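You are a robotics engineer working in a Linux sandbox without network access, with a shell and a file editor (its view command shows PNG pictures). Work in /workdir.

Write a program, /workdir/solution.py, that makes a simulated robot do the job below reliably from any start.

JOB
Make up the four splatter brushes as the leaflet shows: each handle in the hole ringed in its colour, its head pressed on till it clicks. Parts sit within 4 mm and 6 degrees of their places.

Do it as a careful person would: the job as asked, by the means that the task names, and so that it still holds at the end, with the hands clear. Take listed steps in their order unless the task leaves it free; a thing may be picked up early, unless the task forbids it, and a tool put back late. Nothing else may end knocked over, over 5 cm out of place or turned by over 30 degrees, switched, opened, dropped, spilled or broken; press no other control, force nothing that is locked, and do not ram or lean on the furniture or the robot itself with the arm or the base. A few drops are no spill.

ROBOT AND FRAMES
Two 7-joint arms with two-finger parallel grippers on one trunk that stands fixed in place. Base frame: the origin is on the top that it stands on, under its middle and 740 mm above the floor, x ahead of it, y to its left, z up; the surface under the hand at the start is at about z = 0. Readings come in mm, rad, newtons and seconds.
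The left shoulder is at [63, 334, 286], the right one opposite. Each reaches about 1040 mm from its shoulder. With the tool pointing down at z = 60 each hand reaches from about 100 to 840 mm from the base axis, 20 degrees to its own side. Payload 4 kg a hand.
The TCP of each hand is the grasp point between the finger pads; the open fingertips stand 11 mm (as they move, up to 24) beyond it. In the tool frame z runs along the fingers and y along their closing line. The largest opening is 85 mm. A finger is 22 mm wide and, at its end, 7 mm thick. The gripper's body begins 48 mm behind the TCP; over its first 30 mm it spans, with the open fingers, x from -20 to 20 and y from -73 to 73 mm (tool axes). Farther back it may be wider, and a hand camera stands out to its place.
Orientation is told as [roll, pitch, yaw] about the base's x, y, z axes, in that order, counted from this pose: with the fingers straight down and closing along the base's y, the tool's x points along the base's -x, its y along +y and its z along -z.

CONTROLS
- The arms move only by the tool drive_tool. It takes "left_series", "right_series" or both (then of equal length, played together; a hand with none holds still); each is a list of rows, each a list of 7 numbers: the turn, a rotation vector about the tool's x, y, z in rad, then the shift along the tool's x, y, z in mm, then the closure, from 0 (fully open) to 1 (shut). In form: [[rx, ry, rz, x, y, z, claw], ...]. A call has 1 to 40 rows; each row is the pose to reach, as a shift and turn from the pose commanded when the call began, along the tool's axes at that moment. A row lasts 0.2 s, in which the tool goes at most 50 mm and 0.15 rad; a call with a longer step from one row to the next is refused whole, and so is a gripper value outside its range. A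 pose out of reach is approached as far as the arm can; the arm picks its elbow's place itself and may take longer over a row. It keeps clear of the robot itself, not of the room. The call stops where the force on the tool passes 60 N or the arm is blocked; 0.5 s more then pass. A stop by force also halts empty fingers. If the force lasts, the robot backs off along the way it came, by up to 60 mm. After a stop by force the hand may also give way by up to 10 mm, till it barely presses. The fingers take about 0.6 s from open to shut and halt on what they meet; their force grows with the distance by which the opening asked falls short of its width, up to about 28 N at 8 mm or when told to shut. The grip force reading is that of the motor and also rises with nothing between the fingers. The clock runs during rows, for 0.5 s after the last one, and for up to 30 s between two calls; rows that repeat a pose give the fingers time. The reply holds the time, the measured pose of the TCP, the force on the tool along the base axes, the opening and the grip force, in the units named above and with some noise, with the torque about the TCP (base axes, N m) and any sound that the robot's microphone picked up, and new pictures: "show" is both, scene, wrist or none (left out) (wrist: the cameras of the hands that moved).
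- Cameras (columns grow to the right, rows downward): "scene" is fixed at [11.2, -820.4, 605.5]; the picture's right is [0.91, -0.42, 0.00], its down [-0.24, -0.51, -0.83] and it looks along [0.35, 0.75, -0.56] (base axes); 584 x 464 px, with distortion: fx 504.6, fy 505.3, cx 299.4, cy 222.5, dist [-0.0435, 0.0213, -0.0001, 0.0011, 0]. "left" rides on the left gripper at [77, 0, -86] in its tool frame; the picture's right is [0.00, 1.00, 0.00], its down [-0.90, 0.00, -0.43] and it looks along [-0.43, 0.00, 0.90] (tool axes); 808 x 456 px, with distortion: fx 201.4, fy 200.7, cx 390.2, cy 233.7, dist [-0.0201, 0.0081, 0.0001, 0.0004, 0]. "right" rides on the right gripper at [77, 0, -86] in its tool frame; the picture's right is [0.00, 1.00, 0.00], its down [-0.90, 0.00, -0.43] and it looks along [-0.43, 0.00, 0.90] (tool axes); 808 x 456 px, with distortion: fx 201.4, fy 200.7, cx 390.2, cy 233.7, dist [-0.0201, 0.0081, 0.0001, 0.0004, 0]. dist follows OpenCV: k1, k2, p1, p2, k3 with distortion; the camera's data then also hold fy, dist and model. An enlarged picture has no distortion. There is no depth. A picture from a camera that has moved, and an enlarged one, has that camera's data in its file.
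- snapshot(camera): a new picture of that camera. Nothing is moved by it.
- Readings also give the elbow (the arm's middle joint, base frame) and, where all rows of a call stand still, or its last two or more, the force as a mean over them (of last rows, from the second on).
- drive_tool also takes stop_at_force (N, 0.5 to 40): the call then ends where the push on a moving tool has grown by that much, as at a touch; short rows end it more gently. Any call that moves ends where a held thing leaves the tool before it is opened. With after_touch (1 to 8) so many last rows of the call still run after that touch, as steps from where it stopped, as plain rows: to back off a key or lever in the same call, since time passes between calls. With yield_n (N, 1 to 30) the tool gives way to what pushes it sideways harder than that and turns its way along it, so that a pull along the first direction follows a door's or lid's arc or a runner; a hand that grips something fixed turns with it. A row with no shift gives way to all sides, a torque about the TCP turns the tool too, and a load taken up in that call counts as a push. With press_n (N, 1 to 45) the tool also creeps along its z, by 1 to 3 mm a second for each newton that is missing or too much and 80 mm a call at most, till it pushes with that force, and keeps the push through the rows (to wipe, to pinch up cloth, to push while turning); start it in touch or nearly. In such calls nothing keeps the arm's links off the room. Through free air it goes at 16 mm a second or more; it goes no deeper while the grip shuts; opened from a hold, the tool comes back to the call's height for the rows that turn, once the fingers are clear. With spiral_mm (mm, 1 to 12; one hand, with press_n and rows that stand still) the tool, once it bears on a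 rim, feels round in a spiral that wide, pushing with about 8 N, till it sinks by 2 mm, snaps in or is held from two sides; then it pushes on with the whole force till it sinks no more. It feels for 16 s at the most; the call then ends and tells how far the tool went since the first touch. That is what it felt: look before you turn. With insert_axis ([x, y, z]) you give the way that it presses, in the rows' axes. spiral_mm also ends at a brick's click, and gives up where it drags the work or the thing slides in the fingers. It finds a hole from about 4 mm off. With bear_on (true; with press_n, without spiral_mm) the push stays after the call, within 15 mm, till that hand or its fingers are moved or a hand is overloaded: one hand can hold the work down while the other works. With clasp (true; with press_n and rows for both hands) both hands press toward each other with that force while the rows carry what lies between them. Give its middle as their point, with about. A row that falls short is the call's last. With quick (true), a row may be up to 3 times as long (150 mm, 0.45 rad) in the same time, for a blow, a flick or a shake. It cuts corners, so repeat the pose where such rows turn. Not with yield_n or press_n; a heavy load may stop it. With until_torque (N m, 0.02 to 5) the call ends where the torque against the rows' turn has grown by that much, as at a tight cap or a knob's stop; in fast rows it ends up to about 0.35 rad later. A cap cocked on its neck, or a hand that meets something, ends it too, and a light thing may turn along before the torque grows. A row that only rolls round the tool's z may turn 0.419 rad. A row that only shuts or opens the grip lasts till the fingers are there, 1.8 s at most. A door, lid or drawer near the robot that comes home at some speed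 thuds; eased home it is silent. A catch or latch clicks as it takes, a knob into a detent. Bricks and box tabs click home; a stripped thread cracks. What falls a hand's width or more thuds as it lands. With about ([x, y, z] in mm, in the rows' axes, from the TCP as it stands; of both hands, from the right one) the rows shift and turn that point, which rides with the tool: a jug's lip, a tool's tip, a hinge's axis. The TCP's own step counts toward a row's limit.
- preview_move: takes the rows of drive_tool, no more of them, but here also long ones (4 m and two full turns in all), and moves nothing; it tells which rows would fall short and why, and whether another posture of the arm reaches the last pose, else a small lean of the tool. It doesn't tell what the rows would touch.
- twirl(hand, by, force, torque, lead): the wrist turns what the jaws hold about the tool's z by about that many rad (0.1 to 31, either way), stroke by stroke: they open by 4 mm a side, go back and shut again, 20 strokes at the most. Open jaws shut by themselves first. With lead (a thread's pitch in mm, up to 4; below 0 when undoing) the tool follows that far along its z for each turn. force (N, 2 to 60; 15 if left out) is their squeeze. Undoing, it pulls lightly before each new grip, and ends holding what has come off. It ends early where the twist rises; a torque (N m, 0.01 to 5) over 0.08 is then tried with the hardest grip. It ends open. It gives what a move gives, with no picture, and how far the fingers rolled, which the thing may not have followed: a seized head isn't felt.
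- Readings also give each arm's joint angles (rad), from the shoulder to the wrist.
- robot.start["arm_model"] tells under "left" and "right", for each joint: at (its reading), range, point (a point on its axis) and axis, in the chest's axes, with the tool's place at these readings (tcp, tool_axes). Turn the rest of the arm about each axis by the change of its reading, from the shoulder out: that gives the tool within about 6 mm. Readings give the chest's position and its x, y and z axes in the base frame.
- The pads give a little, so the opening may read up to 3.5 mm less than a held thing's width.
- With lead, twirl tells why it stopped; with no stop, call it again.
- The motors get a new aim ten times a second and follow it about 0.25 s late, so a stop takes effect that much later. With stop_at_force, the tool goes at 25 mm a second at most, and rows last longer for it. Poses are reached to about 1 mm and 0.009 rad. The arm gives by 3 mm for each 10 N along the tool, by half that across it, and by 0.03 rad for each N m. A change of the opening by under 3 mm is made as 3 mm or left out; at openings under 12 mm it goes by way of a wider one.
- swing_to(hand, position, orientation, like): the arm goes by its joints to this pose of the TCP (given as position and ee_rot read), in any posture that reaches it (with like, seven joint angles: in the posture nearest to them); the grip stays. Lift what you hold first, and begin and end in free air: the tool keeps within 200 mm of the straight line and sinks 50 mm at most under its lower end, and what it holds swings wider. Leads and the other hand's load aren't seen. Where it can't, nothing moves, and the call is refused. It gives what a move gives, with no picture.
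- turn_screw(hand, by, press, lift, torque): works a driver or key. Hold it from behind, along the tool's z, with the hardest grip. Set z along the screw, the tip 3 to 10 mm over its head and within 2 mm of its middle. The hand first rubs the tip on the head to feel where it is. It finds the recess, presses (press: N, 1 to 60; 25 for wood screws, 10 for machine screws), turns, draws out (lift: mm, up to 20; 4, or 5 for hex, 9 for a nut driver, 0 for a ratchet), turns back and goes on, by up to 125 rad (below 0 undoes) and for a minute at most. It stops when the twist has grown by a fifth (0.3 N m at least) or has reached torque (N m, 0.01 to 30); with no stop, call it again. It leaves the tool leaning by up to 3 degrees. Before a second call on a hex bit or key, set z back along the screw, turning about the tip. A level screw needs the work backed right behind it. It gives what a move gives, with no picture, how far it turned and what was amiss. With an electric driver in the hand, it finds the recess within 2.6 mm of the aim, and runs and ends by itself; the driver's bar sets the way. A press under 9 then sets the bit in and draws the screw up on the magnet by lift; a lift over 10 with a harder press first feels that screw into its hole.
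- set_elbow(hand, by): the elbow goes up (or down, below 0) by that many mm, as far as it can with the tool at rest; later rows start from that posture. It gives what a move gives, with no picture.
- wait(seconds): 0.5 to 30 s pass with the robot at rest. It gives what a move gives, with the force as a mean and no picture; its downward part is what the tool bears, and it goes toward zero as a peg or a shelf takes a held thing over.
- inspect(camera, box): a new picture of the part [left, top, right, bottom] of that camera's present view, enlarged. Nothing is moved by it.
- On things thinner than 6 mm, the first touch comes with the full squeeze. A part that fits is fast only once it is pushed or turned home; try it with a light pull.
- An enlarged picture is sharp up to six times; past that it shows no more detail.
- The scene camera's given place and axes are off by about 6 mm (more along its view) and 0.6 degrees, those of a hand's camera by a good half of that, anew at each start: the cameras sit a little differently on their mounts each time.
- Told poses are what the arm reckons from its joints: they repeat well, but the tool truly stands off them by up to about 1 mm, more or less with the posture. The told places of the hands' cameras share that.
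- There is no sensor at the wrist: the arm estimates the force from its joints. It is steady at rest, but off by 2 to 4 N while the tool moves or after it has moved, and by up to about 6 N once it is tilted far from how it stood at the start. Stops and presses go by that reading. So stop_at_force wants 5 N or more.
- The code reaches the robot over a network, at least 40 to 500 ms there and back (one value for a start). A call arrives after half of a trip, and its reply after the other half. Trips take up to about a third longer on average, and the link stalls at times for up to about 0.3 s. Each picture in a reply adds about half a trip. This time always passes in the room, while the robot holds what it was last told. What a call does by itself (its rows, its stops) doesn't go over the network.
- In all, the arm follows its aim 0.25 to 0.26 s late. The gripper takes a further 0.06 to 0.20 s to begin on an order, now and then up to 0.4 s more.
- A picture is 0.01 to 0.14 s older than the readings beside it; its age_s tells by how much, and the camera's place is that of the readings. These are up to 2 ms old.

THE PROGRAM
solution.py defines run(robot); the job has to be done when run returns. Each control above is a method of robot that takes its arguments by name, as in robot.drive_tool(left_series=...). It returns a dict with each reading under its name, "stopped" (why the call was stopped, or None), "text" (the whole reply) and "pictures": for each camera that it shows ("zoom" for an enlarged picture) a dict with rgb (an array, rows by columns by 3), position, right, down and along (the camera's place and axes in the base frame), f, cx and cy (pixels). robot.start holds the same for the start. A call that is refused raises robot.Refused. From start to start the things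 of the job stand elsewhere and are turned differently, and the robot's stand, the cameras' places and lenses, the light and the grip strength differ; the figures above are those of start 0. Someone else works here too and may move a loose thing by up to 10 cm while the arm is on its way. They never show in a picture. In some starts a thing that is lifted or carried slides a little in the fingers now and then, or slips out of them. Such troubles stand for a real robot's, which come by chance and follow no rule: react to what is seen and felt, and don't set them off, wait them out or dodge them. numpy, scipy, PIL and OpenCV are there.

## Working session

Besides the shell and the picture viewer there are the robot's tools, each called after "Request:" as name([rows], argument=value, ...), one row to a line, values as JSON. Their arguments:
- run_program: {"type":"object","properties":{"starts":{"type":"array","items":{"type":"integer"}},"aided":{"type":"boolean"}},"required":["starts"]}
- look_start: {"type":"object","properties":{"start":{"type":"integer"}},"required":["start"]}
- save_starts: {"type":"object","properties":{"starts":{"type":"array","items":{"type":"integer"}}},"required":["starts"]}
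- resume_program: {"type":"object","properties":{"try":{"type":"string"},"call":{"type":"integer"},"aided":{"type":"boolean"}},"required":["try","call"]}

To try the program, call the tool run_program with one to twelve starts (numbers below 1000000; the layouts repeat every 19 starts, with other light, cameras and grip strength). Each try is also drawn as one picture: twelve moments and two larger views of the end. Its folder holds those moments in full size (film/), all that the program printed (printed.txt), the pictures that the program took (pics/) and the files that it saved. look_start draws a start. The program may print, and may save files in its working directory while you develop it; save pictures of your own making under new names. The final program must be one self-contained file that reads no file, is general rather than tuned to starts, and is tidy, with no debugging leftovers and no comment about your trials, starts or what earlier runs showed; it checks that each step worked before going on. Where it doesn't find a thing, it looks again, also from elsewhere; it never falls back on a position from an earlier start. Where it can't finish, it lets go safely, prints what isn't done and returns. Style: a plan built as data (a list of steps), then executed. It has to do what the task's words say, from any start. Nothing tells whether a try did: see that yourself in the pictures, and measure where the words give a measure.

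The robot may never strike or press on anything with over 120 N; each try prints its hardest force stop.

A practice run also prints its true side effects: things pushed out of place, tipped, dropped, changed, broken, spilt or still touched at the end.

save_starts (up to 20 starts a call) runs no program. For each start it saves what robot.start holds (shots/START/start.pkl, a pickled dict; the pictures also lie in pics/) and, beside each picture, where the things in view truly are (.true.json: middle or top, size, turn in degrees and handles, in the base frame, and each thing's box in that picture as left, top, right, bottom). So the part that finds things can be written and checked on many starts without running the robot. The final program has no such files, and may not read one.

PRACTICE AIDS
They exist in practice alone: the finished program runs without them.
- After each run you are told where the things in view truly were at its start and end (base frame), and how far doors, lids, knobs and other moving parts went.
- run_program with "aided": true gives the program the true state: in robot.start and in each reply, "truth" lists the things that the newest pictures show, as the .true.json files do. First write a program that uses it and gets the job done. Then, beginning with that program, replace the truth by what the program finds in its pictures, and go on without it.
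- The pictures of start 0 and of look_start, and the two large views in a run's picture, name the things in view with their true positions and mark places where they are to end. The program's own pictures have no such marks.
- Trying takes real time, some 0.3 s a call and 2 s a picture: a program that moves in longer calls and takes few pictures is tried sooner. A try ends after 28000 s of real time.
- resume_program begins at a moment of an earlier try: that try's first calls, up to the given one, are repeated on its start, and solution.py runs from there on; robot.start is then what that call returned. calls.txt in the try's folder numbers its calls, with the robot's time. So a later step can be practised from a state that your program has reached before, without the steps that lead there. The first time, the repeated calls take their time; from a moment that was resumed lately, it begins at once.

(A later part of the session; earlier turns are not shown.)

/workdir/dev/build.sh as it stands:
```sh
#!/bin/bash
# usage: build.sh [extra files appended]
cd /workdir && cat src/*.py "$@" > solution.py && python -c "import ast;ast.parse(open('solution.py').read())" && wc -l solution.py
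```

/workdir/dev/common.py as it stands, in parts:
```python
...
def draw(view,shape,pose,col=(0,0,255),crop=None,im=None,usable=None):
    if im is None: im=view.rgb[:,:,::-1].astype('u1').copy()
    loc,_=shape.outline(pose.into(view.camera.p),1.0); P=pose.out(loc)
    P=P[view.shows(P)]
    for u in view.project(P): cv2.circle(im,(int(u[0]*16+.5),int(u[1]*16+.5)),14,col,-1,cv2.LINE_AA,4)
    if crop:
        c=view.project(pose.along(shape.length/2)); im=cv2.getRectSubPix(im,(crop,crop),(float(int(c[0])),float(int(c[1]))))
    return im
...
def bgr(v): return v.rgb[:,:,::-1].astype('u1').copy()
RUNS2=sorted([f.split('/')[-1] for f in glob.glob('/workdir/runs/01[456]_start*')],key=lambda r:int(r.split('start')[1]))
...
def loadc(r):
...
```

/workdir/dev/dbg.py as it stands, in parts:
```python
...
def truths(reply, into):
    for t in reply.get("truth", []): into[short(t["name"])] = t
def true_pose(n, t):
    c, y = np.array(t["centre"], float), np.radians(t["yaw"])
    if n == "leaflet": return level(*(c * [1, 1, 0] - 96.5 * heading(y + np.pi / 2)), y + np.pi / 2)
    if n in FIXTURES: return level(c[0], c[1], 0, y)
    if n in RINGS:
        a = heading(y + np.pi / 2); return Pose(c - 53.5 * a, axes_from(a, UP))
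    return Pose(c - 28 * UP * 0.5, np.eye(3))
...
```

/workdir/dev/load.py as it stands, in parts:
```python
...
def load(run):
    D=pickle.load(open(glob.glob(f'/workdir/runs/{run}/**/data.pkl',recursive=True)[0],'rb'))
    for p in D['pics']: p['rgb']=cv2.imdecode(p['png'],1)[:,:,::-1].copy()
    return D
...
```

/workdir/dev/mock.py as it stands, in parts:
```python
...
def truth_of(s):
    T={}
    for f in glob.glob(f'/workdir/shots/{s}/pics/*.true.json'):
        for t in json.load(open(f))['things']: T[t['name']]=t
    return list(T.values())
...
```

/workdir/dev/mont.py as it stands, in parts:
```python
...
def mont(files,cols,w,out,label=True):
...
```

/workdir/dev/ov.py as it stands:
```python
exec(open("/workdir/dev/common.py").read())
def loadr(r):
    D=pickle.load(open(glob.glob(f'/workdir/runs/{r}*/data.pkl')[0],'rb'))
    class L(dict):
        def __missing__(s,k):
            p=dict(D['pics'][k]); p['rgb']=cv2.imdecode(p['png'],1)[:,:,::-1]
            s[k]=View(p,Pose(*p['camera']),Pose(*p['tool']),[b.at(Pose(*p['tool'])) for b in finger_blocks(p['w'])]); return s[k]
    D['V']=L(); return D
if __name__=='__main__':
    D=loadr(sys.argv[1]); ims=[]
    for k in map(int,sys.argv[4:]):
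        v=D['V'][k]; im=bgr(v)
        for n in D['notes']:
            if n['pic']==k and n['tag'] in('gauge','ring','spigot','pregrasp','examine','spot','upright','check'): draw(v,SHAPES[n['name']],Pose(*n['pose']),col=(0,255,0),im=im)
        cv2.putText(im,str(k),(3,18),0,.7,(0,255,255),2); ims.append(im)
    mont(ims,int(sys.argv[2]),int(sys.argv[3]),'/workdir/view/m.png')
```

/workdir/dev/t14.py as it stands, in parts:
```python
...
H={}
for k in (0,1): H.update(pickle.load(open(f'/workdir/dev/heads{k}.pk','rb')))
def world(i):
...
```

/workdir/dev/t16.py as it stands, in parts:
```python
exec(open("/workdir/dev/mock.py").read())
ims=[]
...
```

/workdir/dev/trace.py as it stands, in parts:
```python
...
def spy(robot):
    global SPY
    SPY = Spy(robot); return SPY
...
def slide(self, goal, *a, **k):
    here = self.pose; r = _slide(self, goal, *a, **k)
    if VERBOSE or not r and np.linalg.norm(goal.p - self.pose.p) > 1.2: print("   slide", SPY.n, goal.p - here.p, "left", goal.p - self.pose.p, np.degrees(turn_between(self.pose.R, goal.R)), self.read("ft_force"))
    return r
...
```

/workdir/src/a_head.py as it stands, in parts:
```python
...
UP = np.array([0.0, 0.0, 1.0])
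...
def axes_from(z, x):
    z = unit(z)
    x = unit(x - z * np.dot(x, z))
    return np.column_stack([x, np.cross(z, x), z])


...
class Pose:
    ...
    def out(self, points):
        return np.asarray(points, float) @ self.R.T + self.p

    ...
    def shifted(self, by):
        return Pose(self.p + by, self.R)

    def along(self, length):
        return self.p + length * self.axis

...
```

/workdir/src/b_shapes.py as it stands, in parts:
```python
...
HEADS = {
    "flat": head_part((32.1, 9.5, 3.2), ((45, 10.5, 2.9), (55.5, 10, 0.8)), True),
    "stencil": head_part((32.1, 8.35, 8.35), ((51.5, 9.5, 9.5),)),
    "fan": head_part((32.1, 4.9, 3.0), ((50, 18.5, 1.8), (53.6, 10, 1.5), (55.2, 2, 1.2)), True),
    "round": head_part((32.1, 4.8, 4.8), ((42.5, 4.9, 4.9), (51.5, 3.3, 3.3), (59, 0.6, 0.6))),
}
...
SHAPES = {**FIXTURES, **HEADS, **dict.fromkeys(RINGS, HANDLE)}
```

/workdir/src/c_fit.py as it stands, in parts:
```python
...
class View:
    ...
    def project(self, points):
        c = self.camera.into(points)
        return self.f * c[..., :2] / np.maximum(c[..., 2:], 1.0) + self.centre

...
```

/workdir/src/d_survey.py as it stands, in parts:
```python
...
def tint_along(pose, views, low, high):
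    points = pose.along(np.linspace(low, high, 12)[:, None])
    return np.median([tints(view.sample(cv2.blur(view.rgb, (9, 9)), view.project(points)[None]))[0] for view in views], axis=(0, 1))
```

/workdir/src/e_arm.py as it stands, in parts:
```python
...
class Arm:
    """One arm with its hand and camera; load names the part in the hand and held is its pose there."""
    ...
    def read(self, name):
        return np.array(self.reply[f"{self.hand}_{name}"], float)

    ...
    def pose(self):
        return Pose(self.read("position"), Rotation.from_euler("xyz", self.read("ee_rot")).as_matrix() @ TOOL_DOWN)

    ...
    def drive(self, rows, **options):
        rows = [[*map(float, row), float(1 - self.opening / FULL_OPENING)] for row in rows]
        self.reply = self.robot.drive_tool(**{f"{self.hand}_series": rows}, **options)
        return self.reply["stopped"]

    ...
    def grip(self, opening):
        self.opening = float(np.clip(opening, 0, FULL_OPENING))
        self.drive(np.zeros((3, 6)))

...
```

```bash
cd /workdir && grep -E '^\[|^   |heard|TROUB' runs/022_start4/printed.txt | tail -n +30 | sed 's/  */ /g' | cut -c1-175
```

```text
 slide 127 [ 0. 0. 25.] left [ 1.4 -0.4 -0.3] [-0. -0. -0.06] [-2. -0.2 -1.4]
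[135 p35 350s] upright yellow 0.27 at [456.9 89.6 73.8] tilt 0.2 yaw 0.0 err [-0.1 -0.4 -0.2] true tilt 0 yaw -98.0
[154 p42 397s] calibrated stand 0.0 at [387.2 32.9 0.1] tilt 0.0 yaw 38.4 err [ 0.2 -0.1] true tilt 0 yaw 39.0
[160 p45 417s] spot round [ 0.3 0.24 0.32 0.36 -0.74 0.27 -0.02] at [ 383.5 -204. 14.5] tilt 99.2 yaw -158.5 err [ 0.5 0. -0.5] true tilt 99 yaw 113.0
[166 p48 438s] spot fan [ 0.33 0.28 0.37 0.35 -0.29 0.26 -0.26] at [ 439.4 -311. 15.1] tilt 95.0 yaw -137.5 err [ 0.4 -0. 0.1] true tilt 96 yaw -139.0
[173 p51 464s] spot flat [ 0.39 0.29 0.32 0.31 -0.73 0.63 -0.5 ] at [ 310.8 -186.3 14.1] tilt 102.0 yaw 9.1 err [-0.2 0.7 -0.9] true tilt 102 yaw 10.0
[179 p54 485s] spot stencil [ 0.24 0.3 0.23 0.23 -0. 0.22 -0.16] at [ 427.5 -162.4 12.9] tilt 79.9 yaw -26.0 err [ 0.5 0.6 -1.1] true tilt 80 yaw 73.0
[185 p57 506s] spot flat [ 0.4 0.29 0.33 0.32 -0.82 0.63 -0.5 ] at [ 310.8 -186.3 14. ] tilt 101.9 yaw 9.3 err [-0.2 0.7 -1. ] true tilt 102 yaw 10.0
[189 p58 521s] pregrasp flat [ 0.33 0.97 28. -0.26 0.16 -0.76] at [ 310.6 -185.6 14.4] tilt 101.9 yaw 9.6 err [-0.4 1.4 -0.6] true tilt 102 yaw 10.0
[191 p58 525s] shut flat [17.7 2.6 1.4 1. ] at [ 310.6 -185.6 14.4] tilt 101.9 yaw 9.6 err [ 0.6 0.4 -0.6] true tilt 99 yaw 10.0
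[196 p59 540s] gauge flat [0.36 0.36 0.13 0.19 0.07 0.1 0.29 0.34 0.6 0.08 1.01 0.14 3.54 0.23] at [ 489.6 -420.6 117.9] tilt 3.8 yaw 135.0 err [ 0.6 0.4 -0.1] true tilt 3 yaw
[198 p59 547s] down flat [ 1. -0.06 2.6 2.2 0.8 ] at [ 490.2 -420.3 27.6] tilt 0.3 yaw 135.1 err [ 0.2 -0.3 -0.4] true tilt 1 yaw 136.0
[209 p62 574s] upright flat 0.29 at [ 490.2 -420.3 26.9] tilt 0.9 yaw 134.9 err [ 0.2 0.7 -1.1] true tilt 0 yaw 136.0
[213 p63 588s] pregrasp flat [ 0.28 0. 32. -0.16 0.64 0.02] at [ 489.9 -420.9 27. ] tilt 0.9 yaw 135.0 err [-0.1 0.1 -1. ] true tilt 0 yaw 136.0
[215 p63 593s] shut flat [18.3 -0.9 -0.9 -0.8] at [ 489.9 -420.9 27. ] tilt 0.9 yaw 135.0 err [-0.1 -0.9 -1. ] true tilt 1 yaw 136.0
[220 p64 610s] gauge flat [ 0.42 0.36 0.29 0.3 0.21 0.2 0.33 0.35 0.12 0.12 -0.27 -0.01 1.11 0. ] at [317.2 -23.2 175.6] tilt 0.8 yaw 38.6 err [ 0.2 -0.2 -1.4] true tilt 0 yaw
[220 p64 610s] spigot red [ 0.28 0.55 -0.54 0.03] at [316.3 -24.2 73.1] tilt 0.4 yaw 112.7 err [-0.7 -0.2 -0.9] true tilt 0 yaw 16.0
[222 p64 615s] mount flat [ 1. 4.67 -0.7 0.6 0.9 ] at [316.2 -24.1 147.2] tilt 0.2 yaw 38.6 err [ 0.2 -0.1 -0.8] true tilt 1 yaw 40.0
 slide 223 [ -0.07 0.1 -16.67] left [-1.97 -1.5 -6.37] [-0.43 0.55 -0.16] [-0.2 -0.5 14. ]
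[223 p64 618s] press flat [ 0. -5.63 -0.2 -0.5 14. ] at [318.2 -22.5 136.9] tilt 0.7 yaw 38.6 err [-0.8 -0.5 -6.1] true tilt 1 yaw 40.0
heard: snap {}
[233 p67 640s] upright flat 0.3 at [316.9 -23.5 142.2] tilt 0.8 yaw 35.0 err [-0.1 -0.5 -0.8] true tilt 1 yaw 41.0
[239 p70 657s] spot stencil [ 0.31 0.23 0.21 -0.08 0.22 -0.19] at [ 427.9 -161.9 13.4] tilt 80.2 yaw -26.5 err [ 0.9 0.1 -0.6] true tilt 80 yaw 73.0
[243 p71 678s] pregrasp stencil [ 0.35 0. 28. -0.14 0.06 0.08] at [ 427.8 -161.9 13.4] tilt 80.2 yaw -26.4 err [ 0.8 0.1 -0.6] true tilt 80 yaw 73.0
[245 p71 682s] shut stencil [17.7 1.6 1.4 -0.8] at [ 427.8 -161.9 13.4] tilt 80.2 yaw -26.4 err [ 0.8 0.1 -0.6] true tilt 79 yaw 106.0
[250 p72 694s] gauge stencil [0.34 0.32 0.26 0.22 0.14 0.18 0.28 0.28 0.27 0.26 0.5 0.11 1.13 0.17] at [450.6 -80. 115.3] tilt 1.3 yaw 179.9 err [ 0.6 -0. -0.7] true tilt 1 ya
[252 p72 702s] down stencil [ 1. -0.1 2. 2.2 0.2] at [450. -79.7 25.6] tilt 0.2 yaw 179.9 err [-0. 0.3 -0.4] true tilt 1 yaw -80.0
[264 p75 732s] upright stencil 0.29 at [449.8 -80.1 24.8] tilt 0.1 yaw 179.9 err [-0.2 -0.1 -1.2] true tilt 0 yaw -80.0
[268 p76 746s] pregrasp stencil [ 0.33 0. 32. -0.13 0.04 0.02] at [449.9 -80.1 24.9] tilt 0.1 yaw 179.9 err [-0.1 -0.1 -1.1] true tilt 0 yaw -80.0
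[270 p76 750s] shut stencil [18. -1.5 -0.3 -0.7] at [449.9 -80.1 24.9] tilt 0.1 yaw 179.9 err [-0.1 0.9 -1.1] true tilt 1 yaw -80.0
[274 p77 760s] gauge stencil [ 0.37 0.34 0.25 0.16 0.19 0.16 0.27 0.37 -0.19 0.04 -0.24 0.15 0.18 -0. ] at [363.7 14.9 173.8] tilt 0.2 yaw 128.5 err [ 0.7 0.9 -1.2] true tilt 
[274 p77 760s] spigot blue [0.27 1.42 0.02 0.01] at [363.4 14.4 73.7] tilt 0.7 yaw -23.0 err [ 0.4 0.4 -0.3] true tilt 0 yaw -118.0
[276 p77 764s] mount stencil [ 1. 3.81 -0.7 -0.1 0.8 ] at [364.3 15.4 144.9] tilt 0.2 yaw 128.4 err [ 0.3 0.4 -1.1] true tilt 0 yaw -131.0
 slide 277 [ -0.43 -0.79 -15.81] left [-0.83 -1.89 -8.31] [-0.02 0.28 -0.12] [-1.7 -0.5 16.2]
[277 p77 767s] press stencil [ 0. -3.69 -1.7 -0.5 16.2 ] at [364.7 16.5 137.4] tilt 0.3 yaw 128.5 err [-0.3 0.5 -3.6] true tilt 0 yaw -120.0
heard: snap {}
[288 p80 790s] upright stencil 0.3 at [364.1 14.1 140. ] tilt 0.3 yaw 128.6 err [ 0.1 0.1 -1. ] true tilt 0 yaw -119.0
[295 p83 808s] spot fan [ 0.33 0.29 -0.33 0.27 -0.28] at [ 439.8 -311.4 15.7] tilt 96.3 yaw -139.0 err [ 0.8 -0.4 0.7] true tilt 96 yaw -139.0
[298 p84 822s] pregrasp fan [ 0.26 0.13 28. -0.59 0.08 0.68] at [ 439.8 -310.5 15.6] tilt 96.3 yaw -138.9 err [0.8 0.5 0.6] true tilt 96 yaw -139.0
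[300 p84 826s] shut fan [17.1 -1.7 -1.1 -1. ] at [ 439.8 -310.5 15.6] tilt 96.3 yaw -138.9 err [-0.2 -0.5 0.6] true tilt 96 yaw -138.0
 slide 301 [ 0. 0. 60.] left [-0.1 -0.9 0.8] [ 0.06 -0.07 -0.22] [-1.6 -0.9 -2.8]
[307 p85 842s] gauge fan [ 0.33 0.26 0.3 0.19 0.1 0.06 0.3 0.28 0.55 0.25 0.67 -0.07 0.62 0.02] at [ 510.4 -399.6 117.8] tilt 0.4 yaw -179.9 err [ 0.4 0.4 -0.2] true tilt 1 ya
[309 p85 850s] down fan [ 1. 0.16 2.8 1.7 -0.1 ] at [ 509.6 -399.7 27.9] tilt 0.4 yaw -179.8 err [ 0.6 0.3 -0.1] true tilt 1 yaw -177.0
[319 p88 875s] upright fan 0.3 at [ 510.3 -399.6 26.7] tilt 0.9 yaw -177.4 err [ 0.3 0.4 -1.3] true tilt 0 yaw -177.0
[325 p89 890s] pregrasp fan [ 0.34 0. 32. -0.25 0.13 0.03] at [ 510.6 -399.7 26.7] tilt 0.9 yaw -177.4 err [ 0.6 0.3 -1.3] true tilt 0 yaw -177.0
[327 p89 894s] shut fan [18.3 -1.2 -0.4 -1.2] at [ 510.6 -399.7 26.7] tilt 0.9 yaw -177.4 err [ 0.6 0.3 -1.3] true tilt 1 yaw -177.0
[332 p90 905s] gauge fan [ 0.35 0.26 0.25 0.24 0.2 0.15 0.19 0.28 -0.04 0.12 -0.33 0.26 0.83 -0.01] at [411. 50.6 176. ] tilt 0.9 yaw -141.8 err [ 0. 0.6 -1. ] true tilt 1 yaw
[332 p90 905s] spigot black [ 0.27 0.84 0.56 -0. ] at [410.5 51.8 73.5] tilt 1.0 yaw -22.9 err [-0.5 -0.2 -0.5] true tilt 0 yaw -119.0
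[334 p90 909s] mount fan [ 1. 4.56 -1.2 0.7 -0.7 ] at [410.9 52. 147.3] tilt 0.1 yaw -141.4 err [-0.1 0. -1.7] true tilt 1 yaw -141.0
 slide 335 [ -0.07 0.46 -16.56] left [-1.67 -1.74 -8.06] [-0.22 0.28 -0.28] [-2.1 -1.1 11.8]
[335 p90 912s] press fan [ 0. -3.94 -2.1 -1.1 11.8 ] at [412.5 54.2 138.8] tilt 0.4 yaw -141.3 err [-0.5 -0.8 -4.2] true tilt 2 yaw -141.0
heard: snap {}
[345 p93 940s] upright fan 0.31 at [410.7 51.4 141.7] tilt 1.2 yaw -144.1 err [-0.3 0.4 -1.3] true tilt 1 yaw -141.0
[352 p96 958s] spot round [ 0.37 -0.65 0.27 -0.03] at [ 383.4 -204. 14.3] tilt 99.5 yaw -158.6 err [ 0.4 0. -0.7] true tilt 99 yaw 113.0
[356 p97 972s] pregrasp round [ 0.25 1.4 28. 0.26 0.13 -0.27] at [ 383.2 -204.3 14.5] tilt 99.5 yaw -158.4 err [ 0.2 -0.3 -0.5] true tilt 99 yaw 113.0
[358 p97 976s] shut round [17.7 -2.7 -0.8 -0.2] at [ 383.2 -204.3 14.5] tilt 99.5 yaw -158.4 err [ 0.2 -0.3 -0.5] true tilt 98 yaw 60.0
[364 p98 989s] gauge round [0.39 0.37 0.29 0.2 0.12 0.07 0.29 0.32 0.48 0.26 0.77 0.11 1.47 0.21] at [450.4 -80. 119.2] tilt 1.4 yaw -179.9 err [ 0.4 1. -0.8] true tilt 2 yaw 
[366 p98 997s] down round [ 1. -0.33 1.9 1.9 -1.1 ] at [450.1 -79.7 29.2] tilt 0.1 yaw -179.7 err [ 0.1 0.3 -0.8] true tilt 0 yaw -84.0
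[376 p101 1024s] upright round 0.29 at [450. -80.1 28.8] tilt 0.3 yaw -179.7 err [-0. -0.1 -1.2] true tilt 0 yaw -84.0
[383 p102 1040s] pregrasp round [ 0.29 0. 32. -0.12 0.14 0.02] at [450.1 -80.2 28.9] tilt 0.3 yaw -179.7 err [ 0.1 -0.2 -1.1] true tilt 0 yaw -84.0
[385 p102 1045s] shut round [18.3 -0.5 -1.2 0.8] at [450.1 -80.2 28.9] tilt 0.3 yaw -179.7 err [ 0.1 -0.2 -1.1] true tilt 1 yaw -84.0
[390 p103 1058s] gauge round [ 0.45 0.43 0.38 0.2 0.2 0.12 0.34 0.38 0.18 0.03 -0.37 0.47 0.59 -0. ] at [457.7 88.9 176.6] tilt 0.8 yaw 83.5 err [-0.3 -0.1 -0.4] true tilt 1 y
[390 p103 1058s] spigot yellow [ 0.28 0.05 -0.88 -0. ] at [457.1 89.1 73.8] tilt 0.2 yaw -0.1 err [ 0.1 -0.9 -0.2] true tilt 0 yaw -98.0
[392 p103 1063s] mount round [ 1. 3.72 -1.5 -0.1 -0.9 ] at [457.9 89. 148.6] tilt 0.2 yaw 83.5 err [-0.1 -0. -0.4] true tilt 1 yaw 180.0
 slide 393 [ -0.9 0.09 -15.72] left [-2.4 -1.71 -9.32] [-0.63 0.23 -0.08] [-1.7 -0.7 11.2]
[393 p103 1066s] press round [ 0. -2.68 -1.7 -0.7 11.2 ] at [459.4 90.8 142.2] tilt 0.7 yaw 83.5 err [-0.6 -0.2 -1.8] true tilt 1 yaw -177.0
heard: snap {}
[403 p106 1088s] upright round 0.28 at [457.1 89. 143.8] tilt 0.5 yaw 83.5 err [ 0.1 0. -1.2] true tilt 1 yaw -173.0
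```

View /workdir/runs/022_start4/film.png

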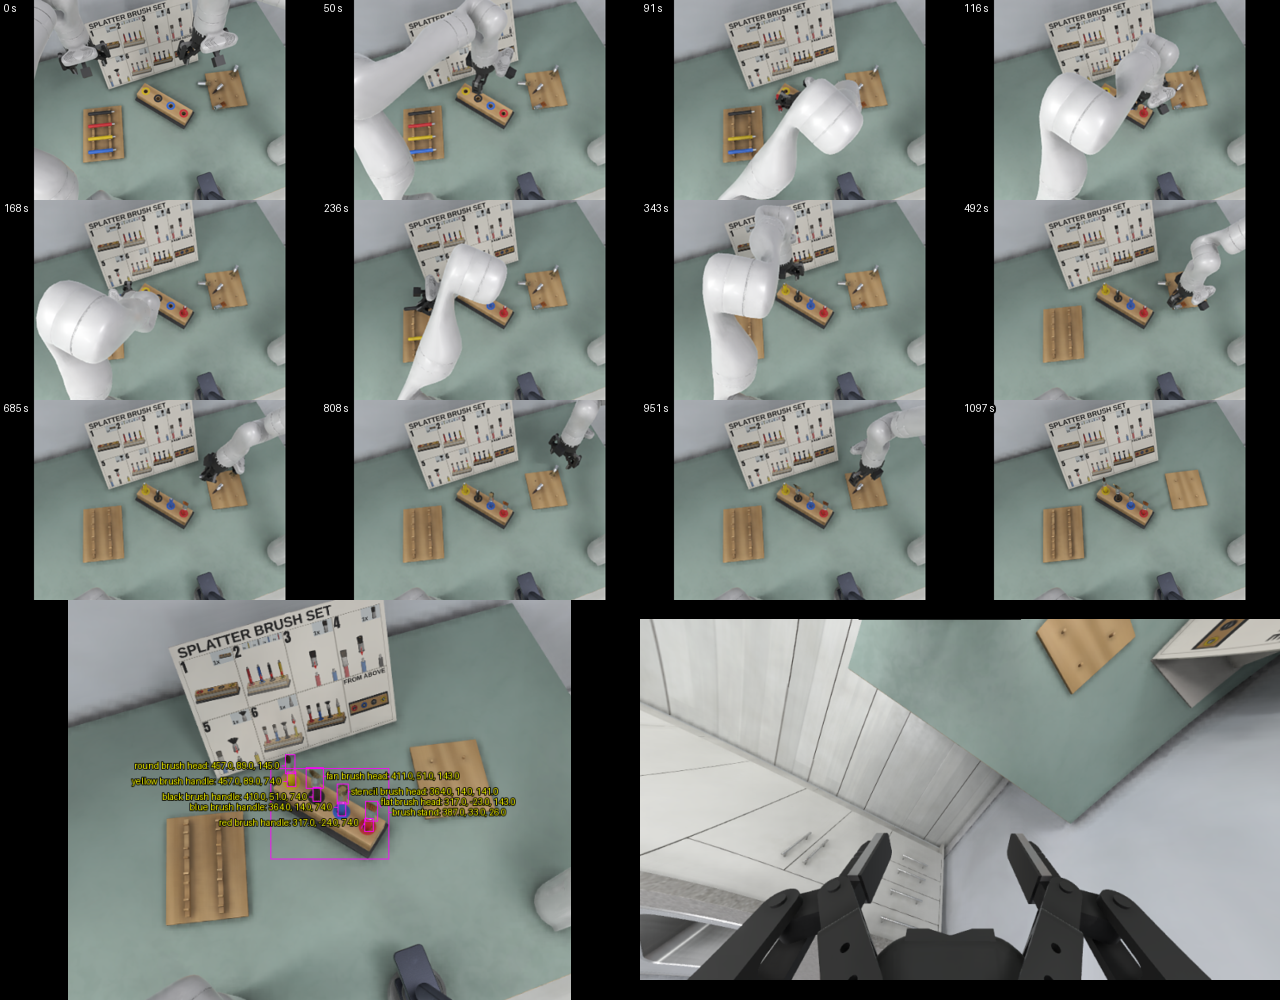

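```bash
cd /workdir && cat > dev/ov2.py <<'E'
__name__='x'
exec(open('/workdir/dev/ov.py').read())
D=loadr(sys.argv[1]); ims=[]; size=int(sys.argv[2])
for a in sys.argv[3:]:
    k,cnt=map(int,a.split(':')); n=[n for n in D['notes'] if n['pic']==k and n['tag'] in('gauge','pregrasp','examine','spot','upright','check')][0]
    P=Pose(*n['pose']); sh=SHAPES[n['name']]
    for j in range(k-cnt+1,k+1):
        v=D['V'][j]; c=v.project(P.along(sh.length*.6)); c=(float(int(c[0])),float(int(c[1])))
        ims+=[cv2.getRectSubPix(bgr(v),(size,size),c),cv2.getRectSubPix(draw(v,sh,P,col=(0,255,0)),(size,size),c)]
mont(ims,6,270,'/workdir/view/m.png')
E
python dev/ov2.py 022_start4 230 62:3 67:3 88:3
cat > dev/x1.py <<'E'

def run(robot):
    robot = spy(robot); robot.last = robot.start
    arm = Arm.__new__(Arm); arm.robot, arm.hand, arm.reply, arm.opening = robot, "right", robot.start, 0.0
    z0 = arm.pose.p[2]
    for i in range(16):
        arm.drive([[0, 0, 0, 0, 0, 1.0]] * 3)
        print(i + 1, "%.1f" % (arm.pose.p[2] - z0), arm.read("ft_force"), arm.width, arm.read("gripper_force"), robot.T.get("flat", {}).get("centre"), [l for l in arm.reply["text"].splitlines() if "heard" in l])
E
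dev/build.sh dev/trace.py dev/x1.py; sed -n 220,226p runs/022_start4/calls.txt
```

```text
1514 solution.py
220 610.4 s inspect
221 611.9 s drive_tool
222 615.0 s drive_tool
223 618.0 s drive_tool
224 618.8 s drive_tool
225 620.2 s drive_tool
226 622.6 s drive_tool
```

View /workdir/view/m.png

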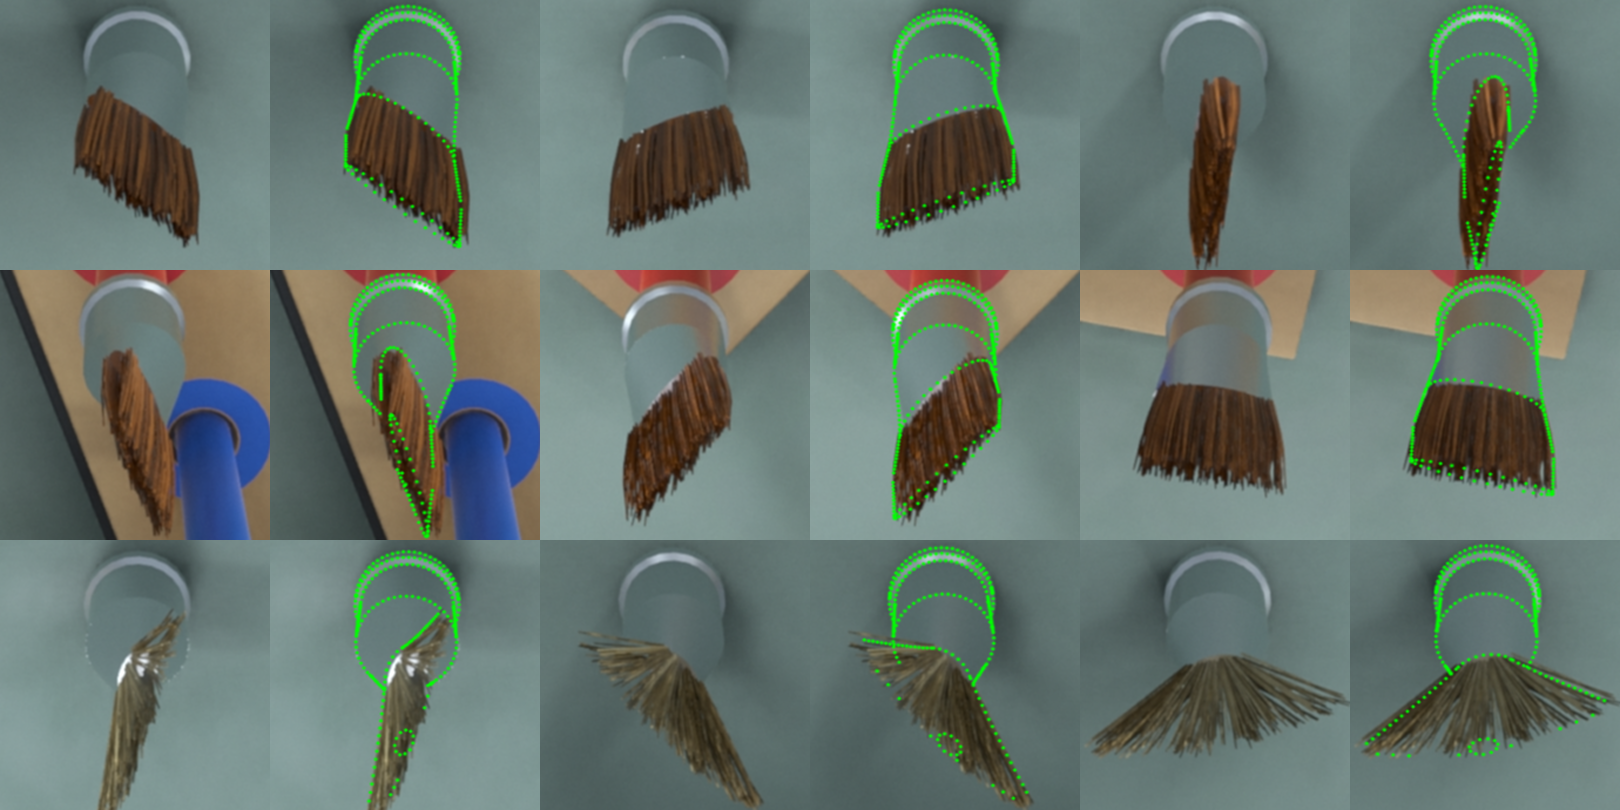

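Request:
resume_program(try="022_start4", call=222, aided=true)

```text
start 4: the program ran to its end; ended at 634 s after 16 calls; force stops 0; side effects: head flat is still touched; picture: runs/023_start4/film.png
truly, at the start (base frame, mm): brush stand middle [387.0, 33.0, 26.0], turned 39.0 degrees; red brush handle middle [385.0, 298.0, 25.0], turned 168.0 degrees; blue brush handle middle [284.0, 321.0, 25.0], turned 168.0 degrees; black brush handle middle [436.0, 287.0, 25.0], turned 168.0 degrees; yellow brush handle middle [335.0, 310.0, 25.0], turned 168.0 degrees; flat brush head middle [311.0, -187.0, 15.0], turned 10.0 degrees; stencil brush head middle [427.0, -163.0, 14.0], turned 73.0 degrees; fan brush head middle [439.0, -311.0, 15.0], turned -139.0 degrees; round brush head middle [383.0, -204.0, 15.0], turned 113.0 degrees; handle board middle [359.0, 304.0, 13.0], turned -102.0 degrees; brush leaflet middle [640.0, 27.0, 133.0], turned -89.0 degrees; brush head board middle [377.0, -243.0, 9.0], turned -101.0 degrees
truly, at the end (base frame, mm): brush stand middle [387.0, 33.0, 26.0], turned 39.0 degrees; red brush handle middle [318.0, -23.0, 73.0], turned 17.0 degrees; blue brush handle middle [363.0, 14.0, 74.0], turned -118.0 degrees; black brush handle middle [411.0, 52.0, 74.0], turned -119.0 degrees; yellow brush handle middle [457.0, 90.0, 74.0], turned -98.0 degrees; flat brush head middle [319.0, -22.0, 143.0], turned 41.0 degrees; stencil brush head middle [427.0, -162.0, 14.0], turned 73.0 degrees; fan brush head middle [439.0, -311.0, 15.0], turned -139.0 degrees; round brush head middle [383.0, -204.0, 15.0], turned 113.0 degrees; brush head board middle [377.0, -243.0, 9.0], turned -101.0 degrees; brush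 leaflet middle [640.0, 27.0, 133.0], turned -89.0 degrees; handle board middle [359.0, 304.0, 13.0], turned -102.0 degrees; pink silk middle [113.0, 759.0, 17.0], its own corners [[139.0, 821.0, 0.0], [152.0, 691.0, 0.0], [43.0, 659.0, 0.0], [47.0, 872.0, 2.0]], 43% lying open
1 0.0 [-0.6  0.6  2.2] 18.3 23.7 [317.0, -24.0, 148.0] []
2 -0.1 [-0.8  0.2  4. ] 18.3 23.8 [317.0, -24.0, 148.0] []
3 -0.3 [-0.9  0.4  6.1] 18.3 24.0 [317.0, -24.0, 148.0] []
4 -0.5 [-0.7  0.4  7.7] 18.3 23.8 [317.0, -24.0, 148.0] []
5 -0.5 [-0.8  0.4  7.7] 18.3 24.6 [317.0, -24.0, 148.0] []
6 -1.1 [-0.8  0.4  9.1] 18.3 24.2 [318.0, -24.0, 147.0] []
7 -1.6 [-1.1  0.3 11.4] 18.3 24.1 [318.0, -24.0, 147.0] []
8 -1.8 [-1.   0.3 12.3] 18.3 23.9 [318.0, -23.0, 146.0] []
9 -5.8 [-1.1  0.4  7.1] 18.3 23.4 [318.0, -24.0, 143.0] ['heard: snap']
10 -5.9 [-1.   0.3  8.4] 18.3 23.7 [318.0, -24.0, 143.0] []
11 -5.9 [-1.3  0.3 10.3] 18.3 23.4 [319.0, -23.0, 143.0] []
12 -6.1 [-1.  -0.3 12.3] 18.3 23.9 [319.0, -22.0, 143.0] []
13 -6.5 [-1.3 -0.3 13.2] 18.3 23.6 [319.0, -22.0, 143.0] []
14 -7.0 [-1.   0.  13.2] 18.3 24.0 [319.0, -22.0, 143.0] []
15 -8.6 [-0.9 -0.3 13.1] 18.3 24.1 [319.0, -22.0, 143.0] []
16 -9.4 [-1.1  0.  13.3] 18.3 23.3 [319.0, -22.0, 143.0] []
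```

```bash
cd /workdir && cat > dev/x1.py <<'E'

def run(robot):
    robot = spy(robot); robot.last = robot.start
    arm = Arm.__new__(Arm); arm.robot, arm.hand, arm.reply, arm.opening = robot, "right", robot.start, 0.0
    arm.aim = p0 = arm.pose; out = []
    heard = lambda: [l for l in arm.reply["text"].splitlines() if "heard" in l]
    for a in (14, 18, 21, 24, 27, 30, 34, 38, 44, 50):
        arm.grip(30); arm.slide(p0.shifted((a - 6) * UP), 5); arm.grip(0); out.append((a, arm.width))
    print(out)
    a = 34; arm.grip(30); arm.slide(p0.shifted((a - 6) * UP), 5); arm.grip(0); z0 = arm.pose.p[2]
    for i in range(14):
        arm.drive([[0, 0, 0, 0, 0, 2.5]] * 3)
        print(i + 1, "a %.1f" % (arm.pose.p[2] - z0 + a), arm.read("ft_force"), arm.width, arm.read("gripper_force"), heard())
E
dev/build.sh dev/trace.py dev/x1.py
```

```text
1519 solution.py
```

Request:
resume_program(try="022_start4", call=222)

```text
start 4: the program ran to its end; ended at 677 s after 47 calls; force stops 0; side effects: head flat is still touched; picture: runs/024_start4/film.png
truly, at the start (base frame, mm): brush stand middle [387.0, 33.0, 26.0], turned 39.0 degrees; red brush handle middle [385.0, 298.0, 25.0], turned 168.0 degrees; blue brush handle middle [284.0, 321.0, 25.0], turned 168.0 degrees; black brush handle middle [436.0, 287.0, 25.0], turned 168.0 degrees; yellow brush handle middle [335.0, 310.0, 25.0], turned 168.0 degrees; flat brush head middle [311.0, -187.0, 15.0], turned 10.0 degrees; stencil brush head middle [427.0, -163.0, 14.0], turned 73.0 degrees; fan brush head middle [439.0, -311.0, 15.0], turned -139.0 degrees; round brush head middle [383.0, -204.0, 15.0], turned 113.0 degrees; handle board middle [359.0, 304.0, 13.0], turned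 -102.0 degrees; brush leaflet middle [640.0, 27.0, 133.0], turned -89.0 degrees; brush head board middle [377.0, -243.0, 9.0], turned -101.0 degrees
truly, at the end (base frame, mm): brush stand middle [387.0, 33.0, 26.0], turned 39.0 degrees; red brush handle middle [318.0, -21.0, 73.0], turned 15.0 degrees; blue brush handle middle [363.0, 14.0, 74.0], turned -118.0 degrees; black brush handle middle [411.0, 52.0, 74.0], turned -119.0 degrees; yellow brush handle middle [457.0, 90.0, 74.0], turned -98.0 degrees; flat brush head middle [320.0, -18.0, 142.0], turned 39.0 degrees; stencil brush head middle [427.0, -162.0, 14.0], turned 73.0 degrees; fan brush head middle [439.0, -311.0, 15.0], turned -139.0 degrees; round brush head middle [383.0, -204.0, 15.0], turned 113.0 degrees; brush head board middle [377.0, -243.0, 9.0], turned -101.0 degrees; brush leaflet middle [640.0, 27.0, 133.0], turned -89.0 degrees; handle board middle [359.0, 304.0, 13.0], turned -102.0 degrees; pink silk middle [113.0, 759.0, 17.0], its own corners [[139.0, 821.0, 0.0], [152.0, 691.0, 0.0], [43.0, 659.0, 0.0], [47.0, 872.0, 2.0]], 43% lying open
   slide 5 [-0.9  0.5  4.6] left [-1.1  0.4  0.3] [-0.07  0.09  0.17] [-0.7  0.9 -2.2]
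[(14, 16.7), (18, 16.7), (21, 13.3), (24, 9.9), (27, 7.8), (30, 4.7), (34, 4.7), (38, 4.7), (44, 4.3), (50, 2.8)]
1 a 33.8 [-1.2  0.4  4.4] 4.7 21.2 []
2 a 33.0 [-1.5  0.4  9.6] 4.7 21.0 []
3 a 32.2 [-1.8 -0.1 12.9] 4.7 21.5 []
4 a 28.6 [-1.6  0.3  9.9] 4.7 21.3 ['heard: snap']
5 a 28.4 [-1.3  0.2 15.4] 4.7 21.3 []
6 a 28.0 [-1.5 -0.3 19.5] 4.7 20.8 []
7 a 26.4 [-1.3 -0.7 21.9] 4.7 21.1 []
8 a 26.3 [-1.2 -0.6 26.2] 4.7 20.8 []
9 a 26.2 [-1.3 -1.1 31.8] 4.7 21.0 []
10 a 26.1 [-1.  -1.  36.3] 4.7 21.3 []
11 a 25.9 [-0.9 -1.5 40.6] 4.7 21.4 []
12 a 25.9 [-1.9 -2.  47.2] 4.7 21.7 []
13 a 25.8 [-2.1 -2.4 51.5] 4.7 21.5 []
14 a 25.8 [-2.4 -3.7 58.3] 4.7 21.3 []
```

Request:
resume_program(try="022_start4", call=392)

```text
start 4: the program ran to its end; ended at 1122 s after 47 calls; force stops 0; side effects: head round is still touched; picture: runs/025_start4/film.png
truly, at the start (base frame, mm): brush stand middle [387.0, 33.0, 26.0], turned 39.0 degrees; red brush handle middle [385.0, 298.0, 25.0], turned 168.0 degrees; blue brush handle middle [284.0, 321.0, 25.0], turned 168.0 degrees; black brush handle middle [436.0, 287.0, 25.0], turned 168.0 degrees; yellow brush handle middle [335.0, 310.0, 25.0], turned 168.0 degrees; flat brush head middle [311.0, -187.0, 15.0], turned 10.0 degrees; stencil brush head middle [427.0, -163.0, 14.0], turned 73.0 degrees; fan brush head middle [439.0, -311.0, 15.0], turned -139.0 degrees; round brush head middle [383.0, -204.0, 15.0], turned 113.0 degrees; handle board middle [359.0, 304.0, 13.0], turned -102.0 degrees; brush leaflet middle [640.0, 27.0, 133.0], turned -89.0 degrees; brush head board middle [377.0, -243.0, 9.0], turned -101.0 degrees
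truly, at the end (base frame, mm): brush stand middle [387.0, 33.0, 26.0], turned 39.0 degrees; red brush handle middle [317.0, -24.0, 74.0], turned 18.0 degrees; blue brush handle middle [364.0, 14.0, 74.0], turned -115.0 degrees; black brush handle middle [410.0, 51.0, 74.0], turned -119.0 degrees; yellow brush handle middle [459.0, 91.0, 73.0], turned -98.0 degrees; flat brush head middle [317.0, -23.0, 143.0], turned 41.0 degrees; stencil brush head middle [364.0, 14.0, 141.0], turned -119.0 degrees; fan brush head middle [411.0, 52.0, 143.0], turned -142.0 degrees; round brush head middle [461.0, 94.0, 144.0], turned 173.0 degrees; brush leaflet middle [640.0, 27.0, 133.0], turned -89.0 degrees; handle board middle [359.0, 304.0, 13.0], turned -102.0 degrees; brush head board middle [377.0, -243.0, 9.0], turned -101.0 degrees; pink silk middle [113.0, 759.0, 17.0], its own corners [[139.0, 821.0, 0.0], [152.0, 691.0, 0.0], [43.0, 659.0, 0.0], [47.0, 872.0, 2.0]], 43% lying open
[(14, 16.7), (18, 16.7), (21, 15.2), (24, 13.6), (27, 12.1), (30, 9.9), (34, 9.9), (38, 9.9), (44, 8.7), (50, 6.5)]
1 a 33.9 [-1.4 -0.9  2.4] 9.9 23.4 []
2 a 33.7 [-1.3 -1.1  6.4] 9.9 23.8 []
3 a 33.3 [-1.6 -1.1  8.5] 9.9 24.4 []
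4 a 32.3 [-1.4 -1.1 11.4] 9.9 23.5 []
5 a 27.3 [-1.9 -0.8  8.4] 9.6 23.4 ['heard: snap']
6 a 27.0 [-2.1 -1.1 10.7] 9.6 24.1 []
7 a 26.8 [-1.9 -1.3 13.2] 9.6 23.8 []
8 a 26.1 [-1.8 -1.6 16.3] 9.6 23.6 []
9 a 25.9 [-1.8 -1.5 19.2] 9.6 23.9 []
10 a 25.4 [-1.7 -1.1 21.2] 9.6 23.6 []
11 a 24.6 [-2.3 -1.3 23.1] 9.9 23.6 []
12 a 24.4 [-2.4 -1.5 25.8] 9.9 23.4 []
13 a 24.2 [-2.8 -1.8 30. ] 9.9 24.1 []
14 a 24.1 [-3.  -2.  32.8] 9.9 23.8 []
```

```bash
cd /workdir && cat > dev/x1.py <<'E'

def run(robot):
    robot = spy(robot); robot.last = robot.start
    arm = Arm.__new__(Arm); arm.robot, arm.hand, arm.reply, arm.opening = robot, "right", robot.start, 0.0
    arm.aim = p0 = arm.pose; out = []; sten = robot.start["t"] < 800
    heard = lambda: [l for l in arm.reply["text"].splitlines() if "heard" in l]
    for a in (3, 8, 10, 14, 21, 27, 30, 34, 38, 44):
        arm.grip(30); arm.slide(p0.shifted((a - 6) * UP), 5); arm.grip(0); out.append((a, arm.width))
    print(out)
    a = 11 if sten else 31; arm.grip(30); arm.slide(p0.shifted((a - 6) * UP), 5); arm.grip(0); z0 = arm.pose.p[2]
    for i in range(16):
        arm.drive([[0, 0, 0, 0, 0, 2.5]] * 3)
        print(i + 1, "a %.1f" % (arm.pose.p[2] - z0 + a), arm.read("ft_force"), arm.width, arm.read("gripper_force"), heard())
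        if arm.read("ft_force")[2] > 35: break
E
dev/build.sh dev/trace.py dev/x1.py
```

```text
1520 solution.py
```

Request:
resume_program(try="022_start4", call=276)

```text
start 4: the program ran to its end; ended at 828 s after 49 calls; force stops 0; side effects: head stencil is still touched; picture: runs/026_start4/film.png
truly, at the start (base frame, mm): brush stand middle [387.0, 33.0, 26.0], turned 39.0 degrees; red brush handle middle [385.0, 298.0, 25.0], turned 168.0 degrees; blue brush handle middle [284.0, 321.0, 25.0], turned 168.0 degrees; black brush handle middle [436.0, 287.0, 25.0], turned 168.0 degrees; yellow brush handle middle [335.0, 310.0, 25.0], turned 168.0 degrees; flat brush head middle [311.0, -187.0, 15.0], turned 10.0 degrees; stencil brush head middle [427.0, -163.0, 14.0], turned 73.0 degrees; fan brush head middle [439.0, -311.0, 15.0], turned -139.0 degrees; round brush head middle [383.0, -204.0, 15.0], turned 113.0 degrees; handle board middle [359.0, 304.0, 13.0], turned -102.0 degrees; brush leaflet middle [640.0, 27.0, 133.0], turned -89.0 degrees; brush head board middle [377.0, -243.0, 9.0], turned -101.0 degrees
truly, at the end (base frame, mm): brush stand middle [387.0, 33.0, 26.0], turned 39.0 degrees; red brush handle middle [317.0, -24.0, 74.0], turned 18.0 degrees; blue brush handle middle [365.0, 16.0, 73.0], turned -108.0 degrees; black brush handle middle [411.0, 52.0, 74.0], turned -119.0 degrees; yellow brush handle middle [457.0, 90.0, 74.0], turned -98.0 degrees; flat brush head middle [317.0, -23.0, 143.0], turned 41.0 degrees; stencil brush head middle [365.0, 18.0, 140.0], turned -119.0 degrees; fan brush head middle [439.0, -311.0, 15.0], turned -139.0 degrees; round brush head middle [383.0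, -204.0, 15.0], turned 113.0 degrees; brush leaflet middle [640.0, 27.0, 133.0], turned -89.0 degrees; brush head board middle [377.0, -243.0, 9.0], turned -101.0 degrees; handle board middle [359.0, 304.0, 13.0], turned -102.0 degrees; pink silk middle [113.0, 759.0, 17.0], its own corners [[139.0, 821.0, 0.0], [152.0, 691.0, 0.0], [43.0, 659.0, 0.0], [47.0, 872.0, 2.0]], 43% lying open
   slide 29 [-0.2  0.8  5.7] left [ 0.1  1.3 -0.4] [-0.34  0.24  0.06] [-0.9  0.2 -1.5]
[(3, 18.0), (8, 18.0), (10, 18.0), (14, 17.7), (21, 18.0), (27, 18.0), (30, 18.0), (34, 18.0), (38, 18.3), (44, 18.3)]
1 a 10.9 [-0.8  0.2  4.8] 18.0 24.6 []
2 a 10.5 [-0.8  0.1  8.3] 18.0 23.8 []
3 a 9.6 [-1.2 -0.2 11.8] 18.0 24.0 []
4 a 5.5 [-0.3  0.7  7.9] 18.0 23.9 ['heard: snap']
5 a 5.3 [-0.7 -0.1 13.5] 18.0 24.0 []
6 a 4.9 [-1.3 -0.5 17. ] 18.0 23.6 []
7 a 2.2 [-0.3  0.2 15.9] 17.7 23.3 []
8 a 0.7 [-0.7 -0.2 18.2] 17.1 24.1 []
9 a -1.4 [-0.8 -0.2 19.8] 16.7 23.5 []
10 a -3.8 [-0.5  0.  19.6] 16.7 24.4 []
11 a -6.9 [-0.3  0.5 17.2] 16.7 24.2 []
12 a -7.3 [-0.8 -0.8 22.3] 16.7 23.9 []
13 a -11.9 [-0.3  0.2 18.1] 16.7 23.5 []
14 a -12.3 [-1.3 -0.6 22.5] 16.7 23.6 []
15 a -13.5 [-1.1 -0.1 24. ] 16.7 24.0 []
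16 a -13.6 [-1.4 -1.  28.7] 16.7 24.3 []
```

Request:
resume_program(try="022_start4", call=334)

```text
start 4: the program ran to its end; ended at 968 s after 45 calls; force stops 0; side effects: head fan is still touched; picture: runs/027_start4/film.png
truly, at the start (base frame, mm): brush stand middle [387.0, 33.0, 26.0], turned 39.0 degrees; red brush handle middle [385.0, 298.0, 25.0], turned 168.0 degrees; blue brush handle middle [284.0, 321.0, 25.0], turned 168.0 degrees; black brush handle middle [436.0, 287.0, 25.0], turned 168.0 degrees; yellow brush handle middle [335.0, 310.0, 25.0], turned 168.0 degrees; flat brush head middle [311.0, -187.0, 15.0], turned 10.0 degrees; stencil brush head middle [427.0, -163.0, 14.0], turned 73.0 degrees; fan brush head middle [439.0, -311.0, 15.0], turned -139.0 degrees; round brush head middle [383.0, -204.0, 15.0], turned 113.0 degrees; handle board middle [359.0, 304.0, 13.0], turned -102.0 degrees; brush leaflet middle [640.0, 27.0, 133.0], turned -89.0 degrees; brush head board middle [377.0, -243.0, 9.0], turned -101.0 degrees
truly, at the end (base frame, mm): brush stand middle [387.0, 33.0, 26.0], turned 39.0 degrees; red brush handle middle [317.0, -24.0, 74.0], turned 18.0 degrees; blue brush handle middle [364.0, 14.0, 74.0], turned -115.0 degrees; black brush handle middle [412.0, 54.0, 73.0], turned -119.0 degrees; yellow brush handle middle [457.0, 90.0, 74.0], turned -98.0 degrees; flat brush head middle [317.0, -23.0, 143.0], turned 41.0 degrees; stencil brush head middle [364.0, 14.0, 141.0], turned -119.0 degrees; fan brush head middle [415.0, 57.0, 142.0], turned -141.0 degrees; round brush head middle [383.0, -204.0, 15.0], turned 113.0 degrees; brush leaflet middle [640.0, 27.0, 133.0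], turned -89.0 degrees; handle board middle [359.0, 304.0, 13.0], turned -102.0 degrees; brush head board middle [377.0, -243.0, 9.0], turned -101.0 degrees; pink silk middle [113.0, 759.0, 17.0], its own corners [[139.0, 821.0, 0.0], [152.0, 691.0, 0.0], [43.0, 659.0, 0.0], [47.0, 872.0, 2.0]], 43% lying open
[(3, 18.3), (8, 18.3), (10, 18.3), (14, 16.7), (21, 12.7), (27, 7.1), (30, 4.0), (34, 3.7), (38, 3.1), (44, 2.8)]
1 a 30.9 [-1.1 -0.2  4. ] 4.0 19.6 []
2 a 30.4 [-1.3 -0.6  8.1] 4.0 20.2 []
3 a 29.9 [-1.4 -0.5 10.4] 4.0 19.8 []
4 a 25.7 [-1.1 -0.7  8.5] 4.0 19.9 ['heard: snap']
5 a 25.6 [-1.5 -0.9 13.1] 4.0 19.9 []
6 a 25.6 [-1.4 -0.7 15.9] 4.0 20.0 []
7 a 25.2 [-1.7 -1.  20.4] 4.0 20.0 []
8 a 25.3 [-1.8 -1.2 23.1] 4.0 19.5 []
9 a 25.2 [-1.4 -1.1 25.5] 4.0 20.3 []
10 a 25.0 [-1.5 -1.4 30. ] 4.0 20.0 []
11 a 25.1 [-2.  -1.5 33.1] 4.0 19.9 []
12 a 24.9 [-2.4 -2.6 37.9] 4.0 20.0 []
```

```bash
cd /workdir/dev && cat > t20.py <<'E'
exec(open("/workdir/dev/mock.py").read())
H={}
for k in (0,1): H.update(pickle.load(open(f'/workdir/dev/heads{k}.pk','rb')))
R={n:[] for n in list(HEADS)+['wood']}
for i,r in enumerate(RUNS2):
    D=loadc(r); T0={}; truths({'truth':truth_of(i)},T0)
    for n,t in D['truth'].items():
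        if n in T0 and np.linalg.norm(np.subtract(t['centre'],T0[n]['centre']))>3: print('moved',i,n,T0[n]['centre'],t['centre'])
    for n in HEADS: R[n].append(tint_along(Pose(*H[r,n][:2]),D['V'](n),36,45)-D['mat']['right'])
    b=true_pose('board',D['truth']['board']); R['wood'].append(tint_along(Pose(b.out([-20,70,8]),axes_from(b.R[:,0],UP)),D['V']('survey','right')[:1]+D['V']('survey','right')[1:]*3,0,40)-D['mat']['right'])
for n,v in R.items(): v=np.array(v); print(n,'med',np.median(v,0),'sd',v.std(0),'min',v.min(0),'max',v.max(0))
E
python t20.py
```

```text
flat med [-0.78  0.63 -0.48] sd [0.25 0.04 0.09] min [-1.26  0.56 -0.68] max [-0.47  0.7  -0.27]
stencil med [-0.12  0.21 -0.18] sd [0.17 0.01 0.02] min [-0.76  0.2  -0.25] max [ 0.12  0.24 -0.15]
fan med [-0.14  0.25 -0.24] sd [0.14 0.01 0.02] min [-0.5   0.22 -0.29] max [ 0.07  0.27 -0.2 ]
round med [-1.05  0.26 -0.01] sd [0.3  0.05 0.05] min [-1.74  0.19 -0.21] max [-0.57  0.44  0.03]
wood med [-0.12  0.3  -0.25] sd [0.08 0.05 0.09] min [-0.31  0.14 -0.28] max [ 0.04  0.33 -0.01]
```

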